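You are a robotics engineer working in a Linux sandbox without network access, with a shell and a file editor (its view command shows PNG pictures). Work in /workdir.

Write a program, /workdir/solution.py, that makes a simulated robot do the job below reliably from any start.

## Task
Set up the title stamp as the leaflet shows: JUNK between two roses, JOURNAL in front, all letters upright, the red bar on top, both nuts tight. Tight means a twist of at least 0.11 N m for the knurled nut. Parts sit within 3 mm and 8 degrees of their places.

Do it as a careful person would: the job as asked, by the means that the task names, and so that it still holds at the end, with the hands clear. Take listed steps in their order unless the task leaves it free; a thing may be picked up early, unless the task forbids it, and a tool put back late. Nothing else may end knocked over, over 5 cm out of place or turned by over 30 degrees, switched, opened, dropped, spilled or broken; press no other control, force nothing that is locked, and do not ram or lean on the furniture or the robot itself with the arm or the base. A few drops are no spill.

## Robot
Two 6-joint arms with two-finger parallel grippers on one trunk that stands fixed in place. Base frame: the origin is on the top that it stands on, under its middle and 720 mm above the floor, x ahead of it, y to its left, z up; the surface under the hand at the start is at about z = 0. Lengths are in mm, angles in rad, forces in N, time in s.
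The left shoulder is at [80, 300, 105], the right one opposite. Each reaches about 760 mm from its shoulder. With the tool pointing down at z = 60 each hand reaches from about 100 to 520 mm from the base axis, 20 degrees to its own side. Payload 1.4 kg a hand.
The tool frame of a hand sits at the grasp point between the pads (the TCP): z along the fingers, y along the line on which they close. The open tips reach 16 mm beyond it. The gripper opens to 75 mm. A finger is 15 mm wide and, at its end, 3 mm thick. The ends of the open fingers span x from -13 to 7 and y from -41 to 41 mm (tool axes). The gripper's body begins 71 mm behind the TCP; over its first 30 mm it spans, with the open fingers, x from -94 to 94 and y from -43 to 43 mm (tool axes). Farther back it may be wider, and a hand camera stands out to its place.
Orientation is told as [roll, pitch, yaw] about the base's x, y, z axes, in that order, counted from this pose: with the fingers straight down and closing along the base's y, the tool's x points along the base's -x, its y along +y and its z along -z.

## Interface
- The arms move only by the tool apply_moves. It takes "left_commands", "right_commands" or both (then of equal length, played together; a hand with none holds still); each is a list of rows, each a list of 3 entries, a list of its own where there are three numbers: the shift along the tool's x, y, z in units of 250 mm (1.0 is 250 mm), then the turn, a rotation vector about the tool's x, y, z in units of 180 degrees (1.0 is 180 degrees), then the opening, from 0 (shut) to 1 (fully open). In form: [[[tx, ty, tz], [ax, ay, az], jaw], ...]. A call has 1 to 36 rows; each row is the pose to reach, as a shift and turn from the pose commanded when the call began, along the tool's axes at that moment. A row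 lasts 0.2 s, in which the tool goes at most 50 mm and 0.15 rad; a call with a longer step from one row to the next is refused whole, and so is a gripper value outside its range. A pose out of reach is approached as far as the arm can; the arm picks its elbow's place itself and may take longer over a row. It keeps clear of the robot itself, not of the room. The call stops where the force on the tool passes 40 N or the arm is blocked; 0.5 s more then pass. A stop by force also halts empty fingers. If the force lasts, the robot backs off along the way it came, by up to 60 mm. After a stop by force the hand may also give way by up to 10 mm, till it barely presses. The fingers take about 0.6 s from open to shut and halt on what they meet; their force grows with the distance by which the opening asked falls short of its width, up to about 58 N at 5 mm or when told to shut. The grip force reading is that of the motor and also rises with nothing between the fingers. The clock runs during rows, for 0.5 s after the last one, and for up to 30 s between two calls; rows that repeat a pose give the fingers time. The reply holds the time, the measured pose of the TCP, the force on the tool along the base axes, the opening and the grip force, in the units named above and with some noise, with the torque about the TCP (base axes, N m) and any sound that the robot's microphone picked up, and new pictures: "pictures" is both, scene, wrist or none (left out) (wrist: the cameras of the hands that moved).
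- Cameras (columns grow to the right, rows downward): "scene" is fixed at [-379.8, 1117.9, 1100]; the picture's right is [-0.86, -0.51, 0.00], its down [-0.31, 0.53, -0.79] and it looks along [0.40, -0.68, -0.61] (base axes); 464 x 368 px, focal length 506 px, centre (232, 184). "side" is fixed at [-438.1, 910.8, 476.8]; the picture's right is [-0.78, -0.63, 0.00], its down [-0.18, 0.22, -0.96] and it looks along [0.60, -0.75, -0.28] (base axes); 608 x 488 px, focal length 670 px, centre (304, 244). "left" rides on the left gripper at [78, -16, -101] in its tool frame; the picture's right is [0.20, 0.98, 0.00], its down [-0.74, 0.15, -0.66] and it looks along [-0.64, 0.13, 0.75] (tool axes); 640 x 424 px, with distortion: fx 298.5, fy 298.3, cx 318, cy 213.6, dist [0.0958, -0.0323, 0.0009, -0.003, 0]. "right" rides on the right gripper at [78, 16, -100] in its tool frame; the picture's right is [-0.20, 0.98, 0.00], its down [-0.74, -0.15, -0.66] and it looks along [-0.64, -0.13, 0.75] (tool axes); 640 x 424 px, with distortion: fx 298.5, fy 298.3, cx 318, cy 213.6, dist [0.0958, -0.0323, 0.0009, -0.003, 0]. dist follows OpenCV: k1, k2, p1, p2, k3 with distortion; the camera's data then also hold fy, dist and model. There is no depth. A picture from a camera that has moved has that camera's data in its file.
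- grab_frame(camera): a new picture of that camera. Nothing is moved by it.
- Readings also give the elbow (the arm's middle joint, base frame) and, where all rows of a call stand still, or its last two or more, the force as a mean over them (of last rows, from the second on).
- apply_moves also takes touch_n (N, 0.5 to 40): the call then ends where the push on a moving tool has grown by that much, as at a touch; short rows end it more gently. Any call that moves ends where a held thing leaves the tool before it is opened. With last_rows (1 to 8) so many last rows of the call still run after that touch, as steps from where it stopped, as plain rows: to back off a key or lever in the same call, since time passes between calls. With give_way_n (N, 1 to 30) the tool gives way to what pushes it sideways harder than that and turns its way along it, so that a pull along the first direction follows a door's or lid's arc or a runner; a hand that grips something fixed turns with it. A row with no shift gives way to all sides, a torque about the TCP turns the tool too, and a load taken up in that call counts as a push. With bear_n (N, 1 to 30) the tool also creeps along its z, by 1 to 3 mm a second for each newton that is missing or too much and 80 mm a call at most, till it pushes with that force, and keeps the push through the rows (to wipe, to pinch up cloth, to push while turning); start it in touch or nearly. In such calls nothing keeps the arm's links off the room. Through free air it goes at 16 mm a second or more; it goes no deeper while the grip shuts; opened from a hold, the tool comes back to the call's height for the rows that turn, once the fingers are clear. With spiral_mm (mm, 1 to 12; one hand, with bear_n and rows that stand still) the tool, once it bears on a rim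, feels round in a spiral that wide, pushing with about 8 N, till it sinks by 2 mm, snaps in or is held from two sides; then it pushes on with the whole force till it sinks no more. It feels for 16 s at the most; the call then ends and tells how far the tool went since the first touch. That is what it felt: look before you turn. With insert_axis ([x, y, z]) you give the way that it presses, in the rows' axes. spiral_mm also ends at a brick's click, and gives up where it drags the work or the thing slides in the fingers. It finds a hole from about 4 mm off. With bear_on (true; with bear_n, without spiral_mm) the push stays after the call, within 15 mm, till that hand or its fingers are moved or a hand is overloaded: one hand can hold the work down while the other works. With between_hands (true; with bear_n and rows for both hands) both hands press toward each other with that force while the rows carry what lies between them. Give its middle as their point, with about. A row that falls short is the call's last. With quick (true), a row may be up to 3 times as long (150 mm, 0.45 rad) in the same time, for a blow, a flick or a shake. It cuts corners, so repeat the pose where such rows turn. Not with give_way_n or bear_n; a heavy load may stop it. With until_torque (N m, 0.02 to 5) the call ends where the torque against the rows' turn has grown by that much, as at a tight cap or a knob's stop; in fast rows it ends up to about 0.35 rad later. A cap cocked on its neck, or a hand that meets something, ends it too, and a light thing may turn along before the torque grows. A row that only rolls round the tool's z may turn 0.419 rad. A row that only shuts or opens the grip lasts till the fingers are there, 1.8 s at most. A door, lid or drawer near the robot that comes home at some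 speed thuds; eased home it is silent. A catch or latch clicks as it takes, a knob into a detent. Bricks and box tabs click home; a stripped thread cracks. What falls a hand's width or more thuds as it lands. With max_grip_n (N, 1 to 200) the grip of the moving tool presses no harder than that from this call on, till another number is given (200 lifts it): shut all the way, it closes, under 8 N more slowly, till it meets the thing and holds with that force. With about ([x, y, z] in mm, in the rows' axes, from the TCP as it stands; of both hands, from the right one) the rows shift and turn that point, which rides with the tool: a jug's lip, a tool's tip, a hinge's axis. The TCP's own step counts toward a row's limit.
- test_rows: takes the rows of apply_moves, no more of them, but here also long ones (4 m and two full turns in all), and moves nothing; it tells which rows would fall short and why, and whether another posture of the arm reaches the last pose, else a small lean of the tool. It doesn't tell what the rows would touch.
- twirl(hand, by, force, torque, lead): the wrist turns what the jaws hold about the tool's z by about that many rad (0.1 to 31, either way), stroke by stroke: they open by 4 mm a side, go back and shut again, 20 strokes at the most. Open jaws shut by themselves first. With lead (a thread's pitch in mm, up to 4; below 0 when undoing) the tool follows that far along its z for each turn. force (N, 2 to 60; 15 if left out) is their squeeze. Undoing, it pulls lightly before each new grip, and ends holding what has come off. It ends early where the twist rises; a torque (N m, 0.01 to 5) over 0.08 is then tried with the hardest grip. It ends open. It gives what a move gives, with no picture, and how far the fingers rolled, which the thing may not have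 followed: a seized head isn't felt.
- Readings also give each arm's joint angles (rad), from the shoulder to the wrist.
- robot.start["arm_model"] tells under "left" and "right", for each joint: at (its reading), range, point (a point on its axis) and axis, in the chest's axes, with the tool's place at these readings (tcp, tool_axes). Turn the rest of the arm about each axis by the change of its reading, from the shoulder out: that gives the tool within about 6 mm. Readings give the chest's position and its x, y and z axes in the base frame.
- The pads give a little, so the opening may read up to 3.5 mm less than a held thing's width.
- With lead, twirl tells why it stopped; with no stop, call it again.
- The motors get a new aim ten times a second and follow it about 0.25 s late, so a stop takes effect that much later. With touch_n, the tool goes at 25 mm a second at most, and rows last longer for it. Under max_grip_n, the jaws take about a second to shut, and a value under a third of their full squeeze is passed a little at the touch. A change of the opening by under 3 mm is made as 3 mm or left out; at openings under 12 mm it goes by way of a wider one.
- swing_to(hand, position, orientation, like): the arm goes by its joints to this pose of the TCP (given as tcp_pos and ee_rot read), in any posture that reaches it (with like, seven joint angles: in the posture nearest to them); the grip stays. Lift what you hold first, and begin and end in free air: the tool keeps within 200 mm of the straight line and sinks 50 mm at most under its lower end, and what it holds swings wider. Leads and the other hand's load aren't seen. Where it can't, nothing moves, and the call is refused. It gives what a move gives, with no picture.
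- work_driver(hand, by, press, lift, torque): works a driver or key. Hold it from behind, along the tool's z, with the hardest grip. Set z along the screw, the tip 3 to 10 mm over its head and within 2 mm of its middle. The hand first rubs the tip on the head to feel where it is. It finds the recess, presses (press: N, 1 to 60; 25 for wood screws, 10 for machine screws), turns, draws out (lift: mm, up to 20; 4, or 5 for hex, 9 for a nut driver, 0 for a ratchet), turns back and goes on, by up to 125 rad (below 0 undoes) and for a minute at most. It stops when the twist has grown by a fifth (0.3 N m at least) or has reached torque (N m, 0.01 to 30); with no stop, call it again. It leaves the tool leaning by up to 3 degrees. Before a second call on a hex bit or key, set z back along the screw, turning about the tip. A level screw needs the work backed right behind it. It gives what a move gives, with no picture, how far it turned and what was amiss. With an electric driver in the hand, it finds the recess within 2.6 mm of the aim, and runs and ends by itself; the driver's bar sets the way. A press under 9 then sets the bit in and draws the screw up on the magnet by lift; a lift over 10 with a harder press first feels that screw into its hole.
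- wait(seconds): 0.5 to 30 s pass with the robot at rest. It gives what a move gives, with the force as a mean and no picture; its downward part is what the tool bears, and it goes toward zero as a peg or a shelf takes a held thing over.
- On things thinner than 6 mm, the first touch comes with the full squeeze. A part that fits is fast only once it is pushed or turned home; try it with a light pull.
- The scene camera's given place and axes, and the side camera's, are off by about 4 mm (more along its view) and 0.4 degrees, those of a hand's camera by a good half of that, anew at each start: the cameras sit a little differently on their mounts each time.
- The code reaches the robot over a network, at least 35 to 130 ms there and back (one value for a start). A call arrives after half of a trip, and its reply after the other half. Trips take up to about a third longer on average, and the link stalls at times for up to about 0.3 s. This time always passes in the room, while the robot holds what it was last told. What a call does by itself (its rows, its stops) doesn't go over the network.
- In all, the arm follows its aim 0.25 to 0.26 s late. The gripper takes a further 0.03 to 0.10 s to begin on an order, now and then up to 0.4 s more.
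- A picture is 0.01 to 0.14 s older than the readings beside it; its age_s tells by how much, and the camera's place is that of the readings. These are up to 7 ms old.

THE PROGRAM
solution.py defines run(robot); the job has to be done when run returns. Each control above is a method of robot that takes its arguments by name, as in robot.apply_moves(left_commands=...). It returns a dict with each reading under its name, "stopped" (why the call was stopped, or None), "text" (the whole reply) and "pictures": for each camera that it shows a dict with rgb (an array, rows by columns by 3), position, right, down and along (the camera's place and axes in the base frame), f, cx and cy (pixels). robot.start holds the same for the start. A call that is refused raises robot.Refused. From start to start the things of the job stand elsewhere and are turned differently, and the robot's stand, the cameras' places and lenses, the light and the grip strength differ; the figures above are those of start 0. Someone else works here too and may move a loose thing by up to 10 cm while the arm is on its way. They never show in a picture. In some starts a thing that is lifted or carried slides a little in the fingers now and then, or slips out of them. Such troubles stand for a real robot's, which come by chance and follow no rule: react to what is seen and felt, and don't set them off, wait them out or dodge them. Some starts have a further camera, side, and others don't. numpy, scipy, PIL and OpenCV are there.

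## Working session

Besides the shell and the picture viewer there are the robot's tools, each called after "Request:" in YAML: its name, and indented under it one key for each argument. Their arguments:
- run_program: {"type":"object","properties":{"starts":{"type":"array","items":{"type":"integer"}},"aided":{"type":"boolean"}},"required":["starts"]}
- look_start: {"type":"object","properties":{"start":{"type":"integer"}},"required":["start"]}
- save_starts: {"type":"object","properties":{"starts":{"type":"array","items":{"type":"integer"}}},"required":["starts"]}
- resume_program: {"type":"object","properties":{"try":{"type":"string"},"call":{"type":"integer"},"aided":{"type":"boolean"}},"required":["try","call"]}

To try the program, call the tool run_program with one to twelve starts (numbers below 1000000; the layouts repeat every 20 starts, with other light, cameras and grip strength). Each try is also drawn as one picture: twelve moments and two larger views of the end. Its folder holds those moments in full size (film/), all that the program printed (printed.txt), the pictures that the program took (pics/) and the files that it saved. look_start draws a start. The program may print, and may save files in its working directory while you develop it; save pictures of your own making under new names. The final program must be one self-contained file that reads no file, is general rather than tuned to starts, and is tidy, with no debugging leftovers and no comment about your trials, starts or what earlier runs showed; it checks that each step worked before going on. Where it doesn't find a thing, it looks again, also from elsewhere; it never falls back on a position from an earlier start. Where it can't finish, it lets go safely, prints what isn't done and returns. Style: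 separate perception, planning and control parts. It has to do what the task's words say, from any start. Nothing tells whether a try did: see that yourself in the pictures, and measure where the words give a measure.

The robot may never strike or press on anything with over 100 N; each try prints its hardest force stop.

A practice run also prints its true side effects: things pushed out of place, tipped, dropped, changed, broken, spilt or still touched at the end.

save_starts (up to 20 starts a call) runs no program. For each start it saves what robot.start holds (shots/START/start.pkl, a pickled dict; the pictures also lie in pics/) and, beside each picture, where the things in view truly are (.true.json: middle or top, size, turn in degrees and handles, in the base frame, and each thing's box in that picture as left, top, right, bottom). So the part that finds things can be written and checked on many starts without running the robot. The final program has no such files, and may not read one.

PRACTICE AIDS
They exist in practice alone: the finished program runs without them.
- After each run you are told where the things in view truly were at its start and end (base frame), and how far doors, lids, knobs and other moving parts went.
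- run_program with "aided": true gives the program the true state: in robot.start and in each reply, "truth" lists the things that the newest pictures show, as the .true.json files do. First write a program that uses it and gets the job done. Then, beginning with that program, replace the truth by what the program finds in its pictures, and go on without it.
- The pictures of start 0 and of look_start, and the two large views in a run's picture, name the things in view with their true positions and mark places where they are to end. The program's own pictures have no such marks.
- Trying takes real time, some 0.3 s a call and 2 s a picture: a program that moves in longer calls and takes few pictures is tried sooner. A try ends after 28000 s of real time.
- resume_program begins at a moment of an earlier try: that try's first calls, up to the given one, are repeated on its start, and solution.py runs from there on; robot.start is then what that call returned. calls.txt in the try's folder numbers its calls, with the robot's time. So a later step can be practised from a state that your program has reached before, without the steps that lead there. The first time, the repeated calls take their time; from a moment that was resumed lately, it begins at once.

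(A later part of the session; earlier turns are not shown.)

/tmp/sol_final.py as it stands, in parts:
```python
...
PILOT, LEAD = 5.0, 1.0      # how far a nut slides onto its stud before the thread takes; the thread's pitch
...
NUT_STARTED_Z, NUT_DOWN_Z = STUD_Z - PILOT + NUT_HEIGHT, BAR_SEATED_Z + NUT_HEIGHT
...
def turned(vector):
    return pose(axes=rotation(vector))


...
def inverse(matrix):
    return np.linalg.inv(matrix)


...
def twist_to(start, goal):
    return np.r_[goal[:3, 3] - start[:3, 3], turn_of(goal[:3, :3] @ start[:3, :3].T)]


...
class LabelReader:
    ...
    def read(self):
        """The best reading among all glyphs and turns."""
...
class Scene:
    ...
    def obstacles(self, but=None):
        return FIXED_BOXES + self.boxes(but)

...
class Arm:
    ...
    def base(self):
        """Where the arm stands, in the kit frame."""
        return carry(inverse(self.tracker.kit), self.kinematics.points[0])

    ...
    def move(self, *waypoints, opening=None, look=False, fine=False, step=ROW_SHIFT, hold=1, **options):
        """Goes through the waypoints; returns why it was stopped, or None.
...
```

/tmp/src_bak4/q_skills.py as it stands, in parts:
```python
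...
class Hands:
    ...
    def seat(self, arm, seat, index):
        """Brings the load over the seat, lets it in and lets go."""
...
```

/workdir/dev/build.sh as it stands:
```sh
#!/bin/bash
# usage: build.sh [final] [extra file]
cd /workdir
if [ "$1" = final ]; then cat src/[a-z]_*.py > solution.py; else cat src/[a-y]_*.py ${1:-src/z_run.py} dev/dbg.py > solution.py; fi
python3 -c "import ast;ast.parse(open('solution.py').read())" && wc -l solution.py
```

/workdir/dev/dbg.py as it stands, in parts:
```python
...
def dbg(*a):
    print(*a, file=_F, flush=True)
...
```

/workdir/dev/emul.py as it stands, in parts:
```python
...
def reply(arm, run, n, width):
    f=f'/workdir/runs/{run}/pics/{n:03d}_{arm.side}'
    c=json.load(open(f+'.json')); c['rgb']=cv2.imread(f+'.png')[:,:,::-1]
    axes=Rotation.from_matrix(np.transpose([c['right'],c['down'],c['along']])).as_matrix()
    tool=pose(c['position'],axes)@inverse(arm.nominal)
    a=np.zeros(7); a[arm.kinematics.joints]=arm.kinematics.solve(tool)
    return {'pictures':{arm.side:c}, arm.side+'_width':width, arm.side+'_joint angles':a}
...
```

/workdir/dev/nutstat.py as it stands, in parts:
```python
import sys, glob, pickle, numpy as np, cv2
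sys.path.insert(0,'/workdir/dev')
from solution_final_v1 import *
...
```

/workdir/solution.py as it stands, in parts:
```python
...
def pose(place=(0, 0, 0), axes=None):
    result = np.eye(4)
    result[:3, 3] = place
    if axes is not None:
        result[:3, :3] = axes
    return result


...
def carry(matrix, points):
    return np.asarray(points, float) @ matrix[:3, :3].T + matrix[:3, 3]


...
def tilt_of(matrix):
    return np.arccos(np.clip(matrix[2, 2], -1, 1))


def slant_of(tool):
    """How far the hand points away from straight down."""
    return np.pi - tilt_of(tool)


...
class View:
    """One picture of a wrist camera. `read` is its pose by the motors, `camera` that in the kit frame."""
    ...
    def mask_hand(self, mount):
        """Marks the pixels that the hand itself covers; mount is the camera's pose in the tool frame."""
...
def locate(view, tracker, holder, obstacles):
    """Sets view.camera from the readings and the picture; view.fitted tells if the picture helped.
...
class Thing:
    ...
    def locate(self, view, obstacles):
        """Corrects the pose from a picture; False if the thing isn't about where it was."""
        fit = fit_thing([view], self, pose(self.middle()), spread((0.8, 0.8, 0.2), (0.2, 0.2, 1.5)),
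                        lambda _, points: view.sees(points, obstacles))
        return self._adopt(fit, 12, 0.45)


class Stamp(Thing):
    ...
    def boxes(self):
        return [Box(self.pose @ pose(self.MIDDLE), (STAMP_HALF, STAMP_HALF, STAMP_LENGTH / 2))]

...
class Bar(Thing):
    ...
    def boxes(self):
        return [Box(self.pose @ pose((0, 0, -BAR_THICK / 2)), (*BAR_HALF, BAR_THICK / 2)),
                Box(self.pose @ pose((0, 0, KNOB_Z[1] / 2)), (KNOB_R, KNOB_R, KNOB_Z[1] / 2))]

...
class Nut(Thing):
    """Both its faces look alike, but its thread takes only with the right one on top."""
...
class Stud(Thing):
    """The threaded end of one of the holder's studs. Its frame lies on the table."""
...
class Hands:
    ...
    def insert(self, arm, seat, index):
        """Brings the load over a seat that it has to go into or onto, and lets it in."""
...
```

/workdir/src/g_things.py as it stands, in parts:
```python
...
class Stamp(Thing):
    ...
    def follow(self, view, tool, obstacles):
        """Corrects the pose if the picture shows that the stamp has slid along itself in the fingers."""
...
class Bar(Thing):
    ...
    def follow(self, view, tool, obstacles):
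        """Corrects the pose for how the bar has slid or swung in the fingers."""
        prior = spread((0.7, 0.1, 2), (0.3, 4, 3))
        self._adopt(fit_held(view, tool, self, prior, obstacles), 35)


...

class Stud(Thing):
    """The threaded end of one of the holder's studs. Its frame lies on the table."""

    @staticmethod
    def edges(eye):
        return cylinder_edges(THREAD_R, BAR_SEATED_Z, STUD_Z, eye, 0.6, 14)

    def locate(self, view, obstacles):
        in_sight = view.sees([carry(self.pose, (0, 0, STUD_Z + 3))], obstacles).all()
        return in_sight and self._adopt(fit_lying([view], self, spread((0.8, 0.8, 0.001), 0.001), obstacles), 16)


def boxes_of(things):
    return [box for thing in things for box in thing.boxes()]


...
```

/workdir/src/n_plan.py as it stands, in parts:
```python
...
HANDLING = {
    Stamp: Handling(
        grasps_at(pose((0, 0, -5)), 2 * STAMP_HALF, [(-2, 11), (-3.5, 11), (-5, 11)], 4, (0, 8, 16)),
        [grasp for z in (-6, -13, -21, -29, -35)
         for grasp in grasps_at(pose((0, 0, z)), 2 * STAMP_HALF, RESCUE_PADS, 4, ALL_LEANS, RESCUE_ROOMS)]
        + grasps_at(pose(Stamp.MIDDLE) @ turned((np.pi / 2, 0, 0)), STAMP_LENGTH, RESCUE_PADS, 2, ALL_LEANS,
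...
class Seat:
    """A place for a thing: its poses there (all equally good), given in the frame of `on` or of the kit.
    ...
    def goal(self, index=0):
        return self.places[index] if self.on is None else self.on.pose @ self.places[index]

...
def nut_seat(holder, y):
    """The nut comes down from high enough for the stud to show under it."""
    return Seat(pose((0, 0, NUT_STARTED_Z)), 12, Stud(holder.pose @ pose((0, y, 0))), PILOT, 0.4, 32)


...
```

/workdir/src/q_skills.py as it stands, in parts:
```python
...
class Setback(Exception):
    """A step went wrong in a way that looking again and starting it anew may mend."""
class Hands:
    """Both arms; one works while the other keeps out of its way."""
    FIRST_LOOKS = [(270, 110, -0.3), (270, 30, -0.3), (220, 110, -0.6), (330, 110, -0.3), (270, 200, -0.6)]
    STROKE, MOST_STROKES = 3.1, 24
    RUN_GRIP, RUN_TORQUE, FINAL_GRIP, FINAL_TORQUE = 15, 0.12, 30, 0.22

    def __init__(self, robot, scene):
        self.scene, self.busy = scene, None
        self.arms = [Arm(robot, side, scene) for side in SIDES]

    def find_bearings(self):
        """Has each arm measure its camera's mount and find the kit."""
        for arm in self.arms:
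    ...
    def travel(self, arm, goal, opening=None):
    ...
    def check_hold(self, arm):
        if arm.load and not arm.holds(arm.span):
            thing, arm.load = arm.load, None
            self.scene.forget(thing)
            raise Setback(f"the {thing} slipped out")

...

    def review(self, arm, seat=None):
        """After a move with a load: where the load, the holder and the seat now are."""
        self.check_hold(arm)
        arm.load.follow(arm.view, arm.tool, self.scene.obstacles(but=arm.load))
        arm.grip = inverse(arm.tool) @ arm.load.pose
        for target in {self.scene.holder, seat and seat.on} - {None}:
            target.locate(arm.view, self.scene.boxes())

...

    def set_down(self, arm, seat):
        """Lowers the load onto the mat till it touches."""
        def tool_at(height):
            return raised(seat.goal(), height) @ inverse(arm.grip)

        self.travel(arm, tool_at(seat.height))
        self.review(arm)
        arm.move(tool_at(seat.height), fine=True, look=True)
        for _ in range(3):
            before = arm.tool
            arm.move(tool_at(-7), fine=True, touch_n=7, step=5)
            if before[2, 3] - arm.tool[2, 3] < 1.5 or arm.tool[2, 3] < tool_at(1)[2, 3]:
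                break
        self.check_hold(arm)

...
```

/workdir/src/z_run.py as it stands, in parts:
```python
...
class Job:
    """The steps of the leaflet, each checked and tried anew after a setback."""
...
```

View /tmp/c3.png

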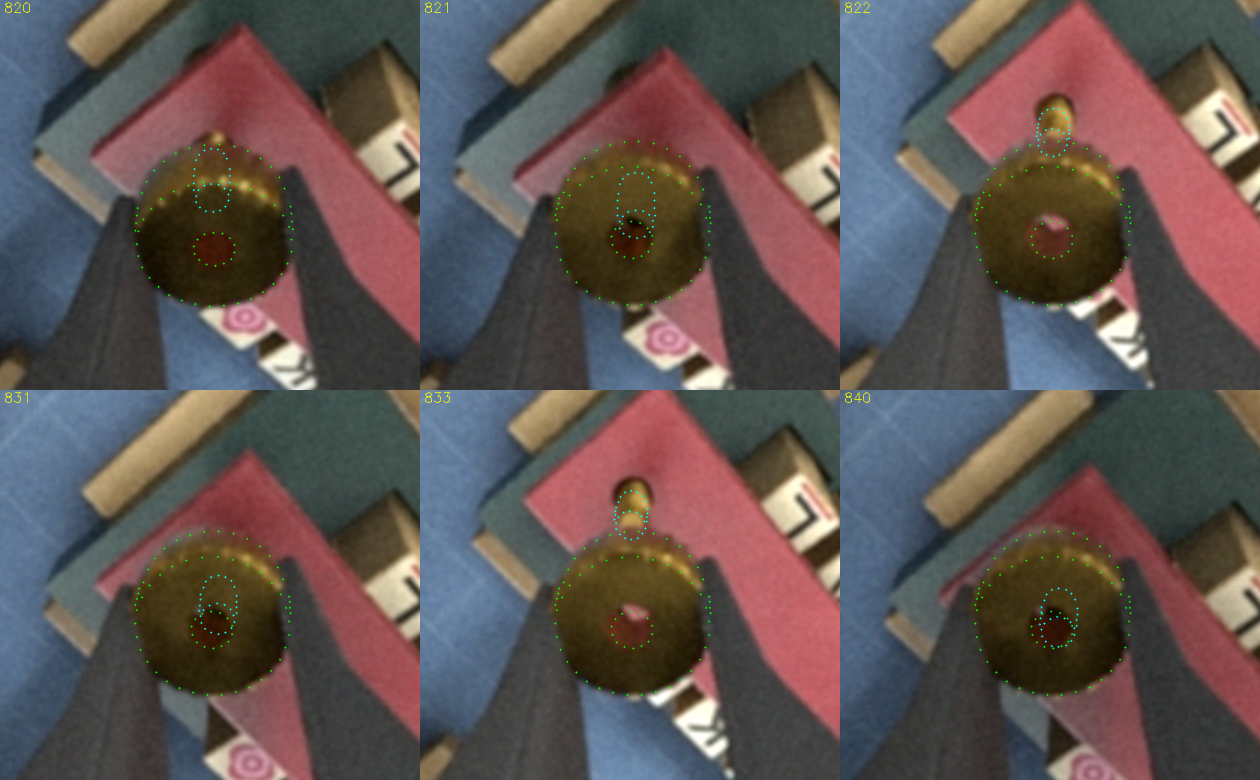

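```bash
cd /workdir; cat > /tmp/s2.py <<'EOF'
import sys, pickle, numpy as np, cv2
sys.path.insert(0,'/workdir/dev')
from solution_final_v1 import *
np.set_printoptions(suppress=True, linewidth=200, precision=1)
N=pickle.load(open('/tmp/nuts.pkl','rb'))
A=[]
for name,rows in N:
    last=rows[-1]; y=82*np.sign(last['m'][1])
    ins=[r for r in rows if r['m'][2]<61.5 and 'bear_n' not in r['kw']]
    eye=rows[0]['camera'][:2,3]-np.array([0,y]); u=eye/np.linalg.norm(eye); B=np.array([u,(-u[1],u[0])])
    if not ins:
        if len(rows)>5:
            print('NEVER',name,[ (tuple(np.round(B@(r['m'][:2]-carry(r['holder'],(0,y,0))[:2]),1)),round(r['m'][2],1),round(np.degrees(tilt_of(r['nut']))), 'S'*('bear_n' in r['kw'])) for r in rows if r['m'][2]<65].__repr__().replace('np.float64',''))
        continue
    ref=ins[-1]['m'][:2]
    eh=B@(carry(ins[-1]['holder'],(0,y,0))[:2]-ref)
    r=rows[0]; es=np.array([np.nan]*2)
    if r['pic'] is not None:
        v=View({**r['pic'],'rgb':cv2.imdecode(r['pic']['rgb'],1)},r['side'],r['r']); v.mask_hand(r['mount']); v.camera=r['camera']
        st=Stud(r['holder']@pose((0,y,0)))
        if st.locate(v,Nut(r['nut']).boxes()): es=B@(st.pose[:2,3]-ref)
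    A.append(np.r_[eh,es])
    if np.abs(eh).max()>0.8 or np.nan_to_num(np.abs(es)).max()>1.3: print(name,last['n'],'holder',eh,'stud',es,f"tilt {np.degrees(tilt_of(last['nut'])):.0f} slant {np.degrees(slant_of(last['tool'])):.0f}")
A=np.array(A); np.set_printoptions(precision=2)
print(np.nanpercentile(np.abs(A),[50,80,90,95],axis=0))
EOF
python3 /tmp/s2.py; git -C /workdir log --oneline 2>/dev/null | head -3; diff <(grep -A32 "def insert" runs/017*/solution.py) <(grep -A32 "def insert" runs/018*/solution.py | sed 's/^runs[^ ]*py[-:]//' | head -33) | head -40
```

```text
020_start13 379 holder [-0.2  0.4] stud [-2.1  0.1] tilt 0 slant 0
020_start14 1255 holder [ 0.9 -0.6] stud [0.5 0.2] tilt 0 slant 0
NEVER 020_start15 [(((1.2), (-0.4)), (64.2), 0, ''), (((1.4), (-0.6)), (64.6), 0, ''), (((-0.0), (-0.2)), (59.1), 1, 'S')]
021_start19 431 holder [2.1 0.3] stud [2.  0.6] tilt 1 slant 0
NEVER 021_start26 [(((2.1), (-0.4)), (64.2), 0, ''), (((1.8), (0.0)), (64.4), 0, ''), (((1.8), (0.4)), (64.1), 1, 'S'), (((1.3), (0.5)), (64.7), 0, ''), (((-0.8), (-0.5)), (61.6), 0, ''), (((-0.7), (-0.2)), (57.9), 0, 'S')]
NEVER 021_start31 [(((1.3), (-0.7)), (64.1), 0, ''), (((0.6), (0.1)), (63.5), 0, ''), (((0.8), (0.1)), (63.5), 1, 'S'), (((2.3), (-0.4)), (63.6), 0, ''), (((1.1), (-0.5)), (63.9), 0, ''), (((1.3), (-0.9)), (63.4), 1, 'S'), (((3.5), (-1.5)), (63.8), 0, ''), (((4.3), (0.5)), (63.4), 0, ''), (((4.1), (-0.6)), (63.3), 0, 'S')]
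NEVER 021_start32 [(((0.8), (-0.3)), (62.9), 0, ''), (((0.6), (-0.4)), (62.9), 0, ''), (((0.3), (-0.3)), (62.7), 1, 'S'), (((1.3), (-0.0)), (62.8), 0, ''), (((0.3), (-0.1)), (62.7), 0, ''), (((-1.9), (0.0)), (57.5), 2, 'S')]
022_start50 310 holder [1.  0.6] stud [1.1 0.1] tilt 0 slant 0
022_start50 497 holder [1.1 0.1] stud [ 1.6 -0.4] tilt 0 slant 0
025_start43 295 holder [0.8 0. ] stud [ 1.7 -0.4] tilt 0 slant 0
025_start43 387 holder [0.6 1.1] stud [ 0.7 -0. ] tilt 1 slant 1
025_start52 615 holder [1.2 0.2] stud [nan nan] tilt 0 slant 0
025_start56 495 holder [ 1.  -0.6] stud [nan nan] tilt 0 slant 0
025_start58 493 holder [-3.3 -0.8] stud [-3.3 -0.9] tilt 0 slant 2
025_start59 450 holder [1.6 0.4] stud [nan nan] tilt 0 slant 0
NEVER 030_start1113 [(((1.4), (-0.8)), (64.1), 0, ''), (((0.2), (-0.2)), (61.9), 0, ''), (((0.0), (-0.3)), (57.8), 1, 'S')]
[[0.27 0.17 0.56 0.22]
 [0.49 0.33 0.84 0.43]
 [0.73 0.45 1.16 0.51]
 [1.09 0.62 1.61 0.76]]
0a1,33
>     def insert(self, arm, seat, index):
>         """Brings the load over a seat that it has to go into or onto, and lets it in."""
>         thing, marks = arm.load, HANDLING[type(arm.load)].marks
>         aside = np.zeros(3)
> 
>         def tool_at(height):
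>             return pose(aside + (0, 0, height)) @ seat.goal(index) @ inverse(arm.grip)
> 
>         def offsets():
>             return carry(thing.pose, marks) - carry(seat.goal(index), marks) - aside
> 
>         def go(height, **options):
>             arm.move(tool_at(height), fine=True, look=True, **options)
>             self.review(arm, seat)
> 
>         def align(height, tolerance, **options):
>             for _ in range(7):
>                 if np.abs(offsets()[:, :2]).max() < tolerance and np.abs(offsets()[:, 2] - height).max() < 2.5:
>                     return
>                 go(height, **options)
> 
>         def is_in():
>             return offsets()[:, 2].max() < max(seat.depth - 3, 2.0)
> 
>         self.travel(arm, tool_at(seat.height))
>         self.review(arm, seat)
>         for attempt, shift in enumerate(((0, 0), (0, 0), (0.9, 0), (-0.9, 0), (0, 0.9), (0, -0.9))):
>             align(seat.height, 2.5)
>             aside = arm.tool[:3, :2] @ shift * (1, 1, 0)
>             align(seat.depth + 3, seat.play, touch_n=8)
>             go(-1, touch_n=8)
>             if not is_in() and attempt % 2 and offsets()[:, 2].min() < seat.depth + 3:
>                 arm.move(hold=10, look=True, bear_n=4, spiral_mm=3)
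```

```bash
cd /workdir; grep -n "Stud\b\|Stud(\|THREAD_R\|seat.on\|\.on\b" src/*.py; python3 - <<'EOF'
import re
p='/workdir/src/g_things.py'; s=open(p).read()
a=s.index('class Stud(Thing):'); b=s.index('def boxes_of(things):')
s=s[:a]+s[b:]; open(p,'w').write(s)
p='/workdir/src/n_plan.py'; s=open(p).read()
old='''    """The nut comes down from high enough for the stud to show under it."""
    return Seat(pose((0, 0, NUT_STARTED_Z)), 12, Stud(holder.pose @ pose((0, y, 0))), PILOT, 0.4, 32)
'''
new='''    return Seat(pose((0, y, NUT_STARTED_Z)), 12, holder, PILOT, 0.4, 22)
'''
assert old in s; open(p,'w').write(s.replace(old,new))
p='/workdir/src/q_skills.py'; s=open(p).read()
a=s.index('    def review(self, arm, seat=None):'); b=s.index('    def set_down(self, arm, seat):')
new='''    def review(self, arm):
        """After a move with a load: where the load and the holder now are."""
        self.check_hold(arm)
        arm.load.follow(arm.view, arm.tool, self.scene.obstacles(but=arm.load))
        arm.grip = inverse(arm.tool) @ arm.load.pose
        self.scene.holder.locate(arm.view, self.scene.boxes())

    def insert(self, arm, seat, index):
        """Brings the load over a seat that it has to go into or onto, and lets it in.

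        Just over the rim, each correction is made by way of a little lift. The joints then already
        trail as they do in going down, and the load doesn't swerve on the last of its way.
        """
        thing, marks = arm.load, HANDLING[type(arm.load)].marks
        aside = np.zeros(3)

        def tool_at(height):
            return pose(aside + (0, 0, height)) @ seat.goal(index) @ inverse(arm.grip)

        def offsets():
            return carry(thing.pose, marks) - carry(seat.goal(index), marks) - aside

        def go(*heights, **options):
            arm.move(*map(tool_at, heights), fine=True, look=True, **options)
            self.review(arm)

        def align(tolerance, *heights, **options):
            for _ in range(7):
                if np.abs(offsets()[:, :2]).max() < tolerance and np.abs(offsets()[:, 2] - heights[-1]).max() < 2.5:
                    return
                go(*heights, **options)

        def is_in():
            if np.linalg.norm(twist_to(first_grip, arm.grip)[3:]) > self.MOST_SWING:
                raise Setback(f"the {thing} has swung in the fingers")
            return offsets()[:, 2].max() < max(seat.depth - 3, 2.0)

        self.travel(arm, tool_at(seat.height))
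        self.review(arm)
        first_grip = arm.grip
        for attempt, shift in enumerate(((0, 0), (0, 0), (1.1, 0), (-1.1, 0), (0, 1.1), (0, -1.1))):
            align(2.5, seat.height)
            aside = arm.tool[:3, :2] @ shift * (1, 1, 0)
            align(seat.play, seat.depth + 12, seat.depth + 3, touch_n=8)
            go(-1, touch_n=8)
            if not is_in() and attempt % 2 and offsets()[:, 2].min() < seat.depth + 3:
                arm.move(hold=10, look=True, bear_n=4, spiral_mm=3)
                self.review(arm)
            if is_in():
                break
            if offsets()[:, 2].min() > seat.depth + 5 and attempt:
                raise Setback(f"something is in the way of the {thing}")
        else:
            raise Setback(f"the {thing} won't go into its place")
        aside = np.zeros(3)
        for _ in range(2):
            if offsets()[:, 2].max() > 2.5:
                go(-1, touch_n=10)

'''
s=s[:a]+new+s[b:]
s=s.replace("    STROKE, MOST_STROKES = 3.1, 24\n","    MOST_SWING = np.radians(7.5)\n    STROKE, MOST_STROKES = 3.1, 24\n")
open(p,'w').write(s)
EOF
cat > exp/ins.py <<'EOF'
exec(open('/workdir/src/z_run.py').read())
import inspect
def trial(self, arm, seat, index, lift, tag):
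    thing, marks = arm.load, HANDLING[type(arm.load)].marks
    tool_at = lambda h: pose((0, 0, h)) @ seat.goal(index) @ inverse(arm.grip)
    offsets = lambda: carry(thing.pose, marks) - carry(seat.goal(index), marks)
    n = [0]
    def go(*hs, **o):
        n[0] += 1
        arm.move(*map(tool_at, hs), fine=True, look=True, **o); self.review(arm)
    def align(tol, *hs, **o):
        for _ in range(7):
            if np.abs(offsets()[:, :2]).max() < tol and np.abs(offsets()[:, 2] - hs[-1]).max() < 2.5: return
            go(*hs, **o)
    self.travel(arm, tool_at(seat.height)); self.review(arm)
    t0 = arm.reply['time']
    align(2.5, seat.height)
    align(seat.play, *([seat.depth + 3 + lift] if lift else []), seat.depth + 3, touch_n=8)
    u = arm.base()[:2] - thing.pose[:2, 3]; u /= np.linalg.norm(u); B = np.array([u, (-u[1], u[0])])
    a = offsets().mean(0)
    go(-1, touch_n=8)
    b = offsets().mean(0)
    dbg('TRIAL', tag, arm.side, lift, n[0], f"{arm.reply['time'] - t0:.1f}", *np.round(B @ a[:2], 2), *np.round(B @ b[:2], 2), round(b[2], 1), round(np.degrees(tilt_of(arm.grip @ turned((np.pi,0,0)))), 0))
    go(seat.height)
    self.travel(arm, pose((50, 30 * np.sign(thing.pose[1, 3]), 8)) @ tool_at(seat.height))
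_ins = Hands.insert
def insert(self, arm, seat, index):
    if isinstance(arm.load, Nut):
        for lift in (0, 9, 0, 9, 0, 9): trial(self, arm, seat, index, lift, 'nut')
    else:
        for lift in (0, 9): trial(self, arm, seat, index, lift, 'bar')
    _ins(self, arm, seat, index)
Hands.insert = insert
Hands.tighten = lambda *a: None
Job.set_stamps = lambda self: []
EOF
dev/build.sh exp/ins.py
```

```text
src/a_head.py:29:STUD_Y, SHOULDER_R, SHOULDER_Z, THREAD_R, STUD_Z = 82.0, 6.5, 48.0, 3.0, 64.5
src/d_kit.py:9:              for radius, top in ((SHOULDER_R, SHOULDER_Z), (THREAD_R, STUD_Z))]
src/g_things.py:198:class Stud(Thing):
src/g_things.py:203:        return cylinder_edges(THREAD_R, BAR_SEATED_Z, STUD_Z, eye, 0.6, 14)
src/n_plan.py:72:        self.on, self.depth, self.play, self.height = on, depth, play, height
src/n_plan.py:75:        return self.places[index] if self.on is None else self.on.pose @ self.places[index]
src/n_plan.py:99:    return Seat(pose((0, 0, NUT_STARTED_Z)), 12, Stud(holder.pose @ pose((0, y, 0))), PILOT, 0.4, 32)
src/q_skills.py:118:        for target in {self.scene.holder, seat and seat.on} - {None}:
2327 solution.py
```

Request:
run_program:
  starts: [1114,1118,1119,1113]

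```text
start 1114: the program ran to its end; ended at 2053 s after 893 calls; force stops 0; side effects: none; picture: runs/032_start1114/film.png
truly, at the start (base frame, mm): rose stamp middle [260.0, 325.0, 27.0], turned -90.0 degrees; letter j stamp middle [200.0, 325.0, 27.0], turned -90.0 degrees; letter u stamp middle [200.0, -265.0, 27.0], turned 0.0 degrees; letter n stamp middle [200.0, 225.0, 27.0], turned 0.0 degrees; letter k stamp middle [260.0, -265.0, 27.0], turned -90.0 degrees; rose stamp middle [200.0, -165.0, 27.0], turned -180.0 degrees; letter j stamp middle [200.0, -215.0, 27.0], turned -90.0 degrees; letter o stamp middle [200.0, 275.0, 27.0], turned -90.0 degrees; letter u stamp middle [260.0, 175.0, 27.0], turned -180.0 degrees; letter r stamp middle [260.0, -115.0, 27.0], turned -90.0 degrees; letter n stamp middle [260.0, 275.0, 27.0], turned 0.0 degrees; letter a stamp middle [200.0, 175.0, 27.0], turned -90.0 degrees; letter l stamp middle [260.0, -165.0, 27.0], turned -90.0 degrees; pressure bar middle [359.0, 33.0, 29.0], turned -98.0 degrees; knurled nut middle [330.0, 186.0, 12.0], turned -90.0 degrees; knurled nut middle [331.0, -107.0, 12.0], turned -19.0 degrees
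truly, at the end (base frame, mm): rose stamp middle [260.0, 325.0, 27.0], turned -90.0 degrees; letter j stamp middle [200.0, 325.0, 27.0], turned -90.0 degrees; letter u stamp middle [200.0, -265.0, 27.0], turned 0.0 degrees; letter k stamp middle [260.0, -265.0, 27.0], turned -90.0 degrees; rose stamp middle [200.0, -165.0, 27.0], turned 180.0 degrees; letter j stamp middle [200.0, -215.0, 27.0], turned -90.0 degrees; letter o stamp middle [200.0, 275.0, 27.0], turned -90.0 degrees; letter r stamp middle [260.0, -115.0, 27.0], turned -90.0 degrees; letter n stamp middle [260.0, 275.0, 27.0], turned 0.0 degrees; letter l stamp middle [260.0, -165.0, 27.0], turned -90.0 degrees; pressure bar middle [220.0, 31.0, 69.0], turned -91.0 degrees; knurled nut middle [222.0, 112.0, 68.0], turned -174.0 degrees; knurled nut middle [226.0, -58.0, 70.0], turned 3.0 degrees; letter m stamp middle [260.0, -215.0, 27.0], turned 180.0 degrees; letter e stamp middle [260.0, 225.0, 27.0], turned -90.0 degrees; letter s stamp middle [200.0, -115.0, 27.0], turned -90.0 degrees
Not done: the right nut (it wasn't found)

start 1118: the program ran to its end; ended at 2476 s after 1196 calls; force stops 1, the hardest at 49 N; side effects: none; picture: runs/032_start1118/film.png
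truly, at the start (base frame, mm): rose stamp middle [310.0, 275.0, 27.0], turned -90.0 degrees; letter j stamp middle [250.0, 275.0, 27.0], turned -90.0 degrees; letter u stamp middle [250.0, -315.0, 27.0], turned 0.0 degrees; letter n stamp middle [250.0, 175.0, 27.0], turned 0.0 degrees; letter k stamp middle [310.0, -315.0, 27.0], turned -90.0 degrees; rose stamp middle [250.0, -215.0, 27.0], turned -180.0 degrees; letter j stamp middle [250.0, -265.0, 27.0], turned -90.0 degrees; letter o stamp middle [250.0, 225.0, 27.0], turned -90.0 degrees; letter r stamp middle [310.0, -165.0, 27.0], turned -90.0 degrees; letter n stamp middle [310.0, 225.0, 27.0], turned 0.0 degrees; letter a stamp middle [250.0, 125.0, 27.0], turned -90.0 degrees; letter l stamp middle [310.0, -215.0, 27.0], turned -90.0 degrees; pressure bar middle [403.0, -37.0, 29.0], turned 62.0 degrees; knurled nut middle [390.0, 146.0, 12.0], turned -28.0 degrees; knurled nut middle [380.0, -176.0, 12.0], turned -90.0 degrees; letter m stamp middle [310.0, -265.0, 27.0], turned -180.0 degrees
truly, at the end (base frame, mm): rose stamp middle [314.0, 275.0, 27.0], turned -90.0 degrees; letter j stamp middle [254.0, 275.0, 27.0], turned -90.0 degrees; letter u stamp middle [253.0, -315.0, 27.0], turned 0.0 degrees; letter n stamp middle [254.0, 175.0, 27.0], turned 0.0 degrees; letter k stamp middle [313.0, -315.0, 27.0], turned -90.0 degrees; rose stamp middle [254.0, -215.0, 27.0], turned 180.0 degrees; letter j stamp middle [254.0, -265.0, 27.0], turned -90.0 degrees; letter o stamp middle [254.0, 225.0, 27.0], turned -90.0 degrees; letter u stamp middle [314.0, 125.0, 27.0], turned 180.0 degrees; letter r stamp middle [314.0, -169.0, 28.0], turned -86.0 degrees; letter n stamp middle [314.0, 225.0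, 27.0], turned 0.0 degrees; letter a stamp middle [254.0, 125.0, 27.0], turned -90.0 degrees; letter l stamp middle [314.0, -215.0, 27.0], turned -90.0 degrees; pressure bar middle [315.0, -58.0, 71.0], turned 99.0 degrees; knurled nut middle [252.0, -85.0, 12.0], turned -163.0 degrees; knurled nut middle [327.0, -140.0, 75.0], turned -169.0 degrees
~~~~~~~~~~~~~~^^^^^^^^^^^^^^^^^^^^^^^^^^^^^^^^^^^
  File "solution.py", line 2273, in f
    if _time.time() - _T0 > globals().get('CAP', 2700): raise RuntimeError('wall time cap')
                                                        ^^^^^^^^^^^^^^^^^^^^^^^^^^^^^^^^^^^
RuntimeError: wall time cap

start 1119: the program ran to its end; ended at 1975 s after 1044 calls; force stops 0; side effects: ts nut1 is still touched; picture: runs/032_start1119/film.png
truly, at the start (base frame, mm): rose stamp middle [310.0, 275.0, 27.0], turned -90.0 degrees; letter j stamp middle [250.0, 275.0, 27.0], turned -90.0 degrees; letter u stamp middle [250.0, -315.0, 27.0], turned 0.0 degrees; letter n stamp middle [250.0, 175.0, 27.0], turned 0.0 degrees; letter k stamp middle [310.0, -315.0, 27.0], turned -90.0 degrees; rose stamp middle [250.0, -215.0, 27.0], turned -180.0 degrees; letter j stamp middle [250.0, -265.0, 27.0], turned -90.0 degrees; letter o stamp middle [250.0, 225.0, 27.0], turned -90.0 degrees; letter u stamp middle [310.0, 125.0, 27.0], turned -180.0 degrees; letter r stamp middle [310.0, -165.0, 27.0], turned -90.0 degrees; letter n stamp middle [310.0, 225.0, 27.0], turned 0.0 degrees; letter a stamp middle [250.0, 125.0, 27.0], turned -90.0 degrees; letter l stamp middle [310.0, -215.0, 27.0], turned -90.0 degrees; pressure bar middle [385.0, -20.0, 31.0], turned -90.0 degrees; knurled nut middle [370.0,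 148.0, 12.0], turned -104.0 degrees; knurled nut middle [361.0, -158.0, 12.0], turned -2.0 degrees
truly, at the end (base frame, mm): rose stamp middle [319.0, 265.0, 27.0], turned -90.0 degrees; letter j stamp middle [259.0, 266.0, 27.0], turned -90.0 degrees; letter u stamp middle [256.0, -324.0, 27.0], turned 0.0 degrees; letter n stamp middle [259.0, 166.0, 27.0], turned 0.0 degrees; letter k stamp middle [316.0, -325.0, 27.0], turned -90.0 degrees; rose stamp middle [256.0, -224.0, 27.0], turned 180.0 degrees; letter j stamp middle [256.0, -274.0, 27.0], turned -90.0 degrees; letter o stamp middle [259.0, 216.0, 27.0], turned -90.0 degrees; letter u stamp middle [318.0, 115.0, 27.0], turned 180.0 degrees; letter r stamp middle [317.0, -175.0, 27.0], turned -90.0 degrees; letter n stamp middle [319.0, 215.0, 27.0], turned 0.0 degrees; letter a stamp middle [259.0, 116.0, 27.0], turned -90.0 degrees; letter l stamp middle [316.0, -225.0, 27.0], turned -90.0 degrees; pressure bar middle [284.0, -29.0, 69.0], turned -90.0 degrees; knurled nut middle [214.0, 96.0, 12.0], turned -41.0 degrees; knurled nut middle [282.0, -111.0, 73.0], turned 84.0 degrees
                                       ^^^^^^^^^^
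  File "solution.py", line 2273, in f
    if _time.time() - _T0 > globals().get('CAP', 2700): raise RuntimeError('wall time cap')
                                                        ^^^^^^^^^^^^^^^^^^^^^^^^^^^^^^^^^^^
RuntimeError: wall time cap

start 1113: the program ran to its end; ended at 993 s after 452 calls; force stops 0; side effects: none; picture: runs/032_start1113/film.png
truly, at the start (base frame, mm): rose stamp middle [310.0, 225.0, 27.0], turned -90.0 degrees; letter j stamp middle [250.0, 225.0, 27.0], turned -90.0 degrees; letter u stamp middle [250.0, -365.0, 27.0], turned 0.0 degrees; letter n stamp middle [250.0, 125.0, 27.0], turned 0.0 degrees; letter k stamp middle [310.0, -365.0, 27.0], turned -90.0 degrees; rose stamp middle [250.0, -265.0, 27.0], turned -180.0 degrees; letter j stamp middle [250.0, -315.0, 27.0], turned -90.0 degrees; letter o stamp middle [250.0, 175.0, 27.0], turned -90.0 degrees; letter u stamp middle [310.0, 75.0, 27.0], turned -180.0 degrees; letter r stamp middle [310.0, -215.0, 27.0], turned -90.0 degrees; letter n stamp middle [310.0, 175.0, 27.0], turned 0.0 degrees; letter a stamp middle [250.0, 75.0, 27.0], turned -90.0 degrees; letter l stamp middle [310.0, -265.0, 27.0], turned -90.0 degrees; pressure bar middle [362.0, -116.0, 29.0], turned 90.0 degrees; knurled nut middle [380.0, 86.0, 12.0], turned -90.0 degrees; knurled nut middle [380.0, -226.0, 12.0], turned -90.0 degrees
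truly, at the end (base frame, mm): rose stamp middle [310.0, 225.0, 27.0], turned -90.0 degrees; letter j stamp middle [250.0, 225.0, 27.0], turned -90.0 degrees; letter u stamp middle [250.0, -365.0, 27.0], turned 0.0 degrees; letter n stamp middle [250.0, 125.0, 27.0], turned 0.0 degrees; letter k stamp middle [310.0, -365.0, 27.0], turned -90.0 degrees; rose stamp middle [250.0, -265.0, 27.0], turned 180.0 degrees; letter j stamp middle [250.0, -315.0, 27.0], turned -90.0 degrees; letter o stamp middle [250.0, 175.0, 27.0], turned -90.0 degrees; letter u stamp middle [310.0, 75.0, 27.0], turned 180.0 degrees; letter r stamp middle [310.0, -215.0, 27.0], turned -90.0 degrees; letter n stamp middle [310.0, 175.0, 27.0], turned 0.0 degrees; letter a stamp middle [250.0, 75.0, 27.0], turned -90.0 degrees; letter l stamp middle [310.0, -265.0, 27.0], turned -90.0 degrees; pressure bar middle [269.0, -70.0, 69.0], turned 90.0 degrees; knurled nut middle [271.0, 12.0, 68.0], turned -90.0 degrees; knurled nut middle [269.0, -152.0, 68.0], turned -173.0 degrees
Not done: the left nut (the hand can't get at the knurled nut)
```

```bash
cd /workdir; cp dev/solution_final_v1.py solution.py; for s in 1114 1118 1119 1113; do echo "=== $s"; grep "TRIAL\|SETBACK\|^==" runs/032_start$s/dbg.txt | cut -c1-110 | head -24; done
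```

```text
=== 1114
== pressure bar right [130.    2.3  18.5] -> [ 0.  0. 53.] tilt 14>0 slant 22>20 w22+16 cost 14.3 holder [0. 0
TRIAL bar right 0 9 10.3 -1.15 0.42 -0.99 0.26 17.3 20.0
TRIAL bar right 9 9 15.0 -2.59 0.73 -2.01 0.64 17.4 20.0
== knurled nut left [104.9 155.8  17. ] -> [-0.1 81.9 70.5] tilt 0>0 slant 0>0 w24+14 cost 1.0 holder [-0.1 -0
TRIAL nut left 0 8 9.4 0.02 -0.13 0.44 -0.11 0.0 0.0
TRIAL nut left 9 6 10.5 0.03 0.2 1.8 0.74 11.2 20.0
TRIAL nut left 0 8 10.3 -0.05 0.66 -0.96 1.1 7.9 30.0
TRIAL nut left 9 9 15.7 1.92 0.39 0.38 1.22 8.4 30.0
TRIAL nut left 0 9 11.0 0.24 -0.17 -0.71 1.55 4.0 30.0
TRIAL nut left 9 8 14.4 -0.01 -1.3 -3.33 0.01 7.7 30.0
SETBACK the knurled nut won't go into its place
== knurled nut right [ 106.  -137.1   17. ] -> [ -0.1 -82.   70.5] tilt 0>0 slant 0>0 w24+14 cost 1.4 holder [
TRIAL nut right 0 9 10.5 1.72 2.12 3.78 5.72 8.9 6.0
TRIAL nut right 9 5 8.7 0.38 0.13 0.58 5.17 7.4 6.0
TRIAL nut right 0 9 10.7 -1.49 2.12 -1.97 5.88 7.4 6.0
TRIAL nut right 9 6 9.6 0.25 0.12 0.31 1.37 9.0 6.0
TRIAL nut right 0 3 4.0 -0.15 0.22 -0.6 4.97 6.9 6.0
TRIAL nut right 9 6 10.6 0.13 0.04 0.15 5.34 7.0 6.0
SETBACK the knurled nut won't go into its place
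SETBACK it wasn't found
SETBACK it wasn't found
SETBACK it wasn't found
SETBACK it wasn't found
SETBACK it wasn't found
=== 1118
== pressure bar right [126.6 -18.4  18.6] -> [ 0.  0. 53.] tilt 4>0 slant 21>20 w22+16 cost 6.5 holder [0. 0. 
TRIAL bar right 0 3 4.2 0.11 -0.29 0.2 0.38 1.1 20.0
TRIAL bar right 9 4 7.6 0.1 0.21 -0.52 -0.04 0.2 20.0
== knurled nut left [115.2 166.1  17. ] -> [-0.  82.2 70.5] tilt 0>0 slant 0>0 w24+14 cost 2.0 holder [-0.   0
TRIAL nut left 0 8 9.6 -0.42 -0.57 0.05 0.08 1.3 0.0
TRIAL nut left 9 8 14.2 0.14 0.25 0.11 -0.03 -0.3 0.0
TRIAL nut left 0 8 10.9 1.49 0.2 2.24 0.14 12.7 8.0
TRIAL nut left 9 7 12.5 -0.16 0.11 -0.46 0.19 7.2 8.0
TRIAL nut left 0 8 9.8 -0.31 -0.64 0.25 -0.47 7.2 8.0
TRIAL nut left 9 2 3.4 -0.17 -0.09 0.18 -0.92 7.0 8.0
SETBACK something is in the way of the knurled nut
== knurled nut right [ 105.  -155.9   17. ] -> [-0.2 82.2 70.5] tilt 0>0 slant 0>0 w24+14 cost 3.8 holder [-0.
TRIAL nut right 0 8 9.7 0.49 1.31 0.82 1.82 24.1 0.0
SETBACK the place is out of reach
== knurled nut left [74.8 90.7 17. ] -> [-0.2 82.2 70.5] tilt 0>0 slant 0>0 w24+14 cost 1.8 holder [-0.2  0.2 
TRIAL nut left 0 8 10.5 1.33 -0.58 2.17 -0.59 12.4 0.0
TRIAL nut left 9 8 14.1 0.28 0.04 0.69 -0.14 12.5 0.0
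TRIAL nut left 0 8 10.4 0.51 0.93 0.89 0.96 12.3 0.0
TRIAL nut left 9 8 14.2 0.04 -0.01 0.34 0.0 11.8 0.0
TRIAL nut left 0 8 10.7 0.13 0.58 0.45 0.55 11.7 0.0
TRIAL nut left 9 8 14.1 0.4 0.1 0.76 0.09 11.6 0.0
SETBACK something is in the way of the knurled nut
== knurled nut left [73.8 90.8 17. ] -> [-0.2 82.2 70.5] tilt 0>0 slant 0>0 w24+14 cost 1.8 holder [-0.2  0.2 
TRIAL nut left 0 8 10.5 1.81 0.62 2.6 0.59 12.6 0.0
=== 1119
== pressure bar right [109.4  -0.6  19.8] -> [ 0.  0. 53.] tilt 1>0 slant 10>10 w22+16 cost 4.2 holder [0. 0. 
TRIAL bar right 0 3 4.2 -0.28 -0.25 0.65 0.14 0.6 11.0
TRIAL bar right 9 8 15.0 0.72 0.83 0.4 1.01 3.0 11.0
== knurled nut left [ 95.  167.8  17. ] -> [ 0.  82.1 70.5] tilt 0>0 slant 0>0 w24+14 cost 2.1 holder [ 0.   0
TRIAL nut left 0 9 11.5 1.51 0.46 1.23 0.75 5.0 0.0
TRIAL nut left 9 5 8.0 -0.17 0.41 -0.34 0.0 0.0 0.0
TRIAL nut left 0 2 2.8 -0.21 0.03 0.25 -0.01 9.0 0.0
TRIAL nut left 9 3 4.9 0.07 0.46 0.61 0.49 8.9 0.0
TRIAL nut left 0 9 10.8 -0.23 -0.58 -0.23 -0.58 8.8 8.0
TRIAL nut left 9 7 11.5 0.38 0.08 1.75 0.12 8.5 8.0
SETBACK the knurled nut won't go into its place
== knurled nut left [76.9 88.5 17. ] -> [ 0.9 81.  70.5] tilt 0>0 slant 0>0 w24+14 cost 2.4 holder [-0.3 -1.  
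TRIAL nut left 0 8 9.8 -0.54 -0.53 -0.26 -0.23 7.3 0.0
TRIAL nut left 9 9 15.5 0.71 0.43 1.08 0.46 7.1 0.0
TRIAL nut left 0 2 2.7 -0.16 0.22 0.43 0.18 7.9 0.0
TRIAL nut left 9 4 6.6 -0.11 -0.41 0.16 -0.44 7.2 0.0
TRIAL nut left 0 7 8.6 -0.06 0.04 0.62 0.08 8.0 0.0
TRIAL nut left 9 4 6.0 -0.3 0.12 0.73 0.11 7.3 0.0
SETBACK the knurled nut won't go into its place
== knurled nut left [74.6 89.  17. ] -> [ 0.5 81.1 70.5] tilt 0>0 slant 0>0 w24+14 cost 2.4 holder [-0.6 -0.9 
TRIAL nut left 0 5 6.2 -0.38 0.02 -0.33 0.02 7.6 0.0
TRIAL nut left 9 5 7.8 -0.1 0.25 0.87 0.18 7.7 0.0
TRIAL nut left 0 2 2.9 -0.35 -0.18 0.18 -0.19 8.0 0.0
TRIAL nut left 9 8 14.4 -0.07 0.84 0.49 1.02 7.9 0.0
=== 1113
== pressure bar right [ 92.3 -45.7  17. ] -> [ 0.  0. 53.] tilt 22>0 slant 22>0 w22+16 cost 3.0 holder [0. 0. 
TRIAL bar right 0 8 9.9 0.36 0.14 0.49 0.13 1.0 0.0
TRIAL bar right 9 9 15.8 0.93 0.01 -0.08 0.05 0.5 1.0
== knurled nut left [105.1 155.8  17. ] -> [ 0.  82.  70.5] tilt 0>0 slant 0>0 w24+14 cost 2.7 holder [ 0. -0.
TRIAL nut left 0 8 9.7 0.93 -0.49 -0.43 -0.28 0.8 0.0
TRIAL nut left 9 3 5.0 -0.09 -0.2 -0.24 0.05 -0.5 0.0
TRIAL nut left 0 8 9.4 -0.08 0.3 0.54 0.25 7.9 0.0
TRIAL nut left 9 5 7.9 -0.08 -0.12 0.58 -0.45 8.6 8.0
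TRIAL nut left 0 9 11.0 -0.46 -0.43 -0.03 0.87 8.3 8.0
TRIAL nut left 9 6 9.7 0.5 0.04 1.56 -0.04 7.9 8.0
SETBACK the knurled nut won't go into its place
== knurled nut right [ 105.2 -155.9   17. ] -> [ 0.6 81.1 70.5] tilt 0>0 slant 0>0 w24+14 cost 1.8 holder [-0.
TRIAL nut right 0 8 10.1 0.96 -1.83 1.42 -1.84 14.6 0.0
SETBACK the place is out of reach
== knurled nut right [74.  89.2 17. ] -> [ 0.7 82.4 70.5] tilt 0>0 slant 0>0 w24+14 cost 2.8 holder [-0.3  0.4
TRIAL nut right 0 8 9.9 -0.12 1.3 -0.07 1.38 14.8 0.0
SETBACK the place is out of reach
== knurled nut left [-69.8 120.6  17. ] -> [-0.2 81.5 70.5] tilt 0>0 slant 0>0 w24+14 cost 1.8 holder [-0.5 -0
SETBACK the hand can't get at the knurled nut
== knurled nut left [-69.9 120.4  17. ] -> [-0.2 81.5 70.5] tilt 0>0 slant 0>0 w24+14 cost 1.8 holder [-0.5 -0
SETBACK the hand can't get at the knurled nut
== knurled nut left [-69.8 120.4  17. ] -> [-0.2 81.5 70.5] tilt 0>0 slant 0>0 w24+14 cost 1.8 holder [-0.5 -0
SETBACK the hand can't get at the knurled nut
== knurled nut left [-70.  120.4  17. ] -> [-0.2 81.5 70.5] tilt 0>0 slant 0>0 w24+14 cost 1.8 holder [-0.5 -0
```

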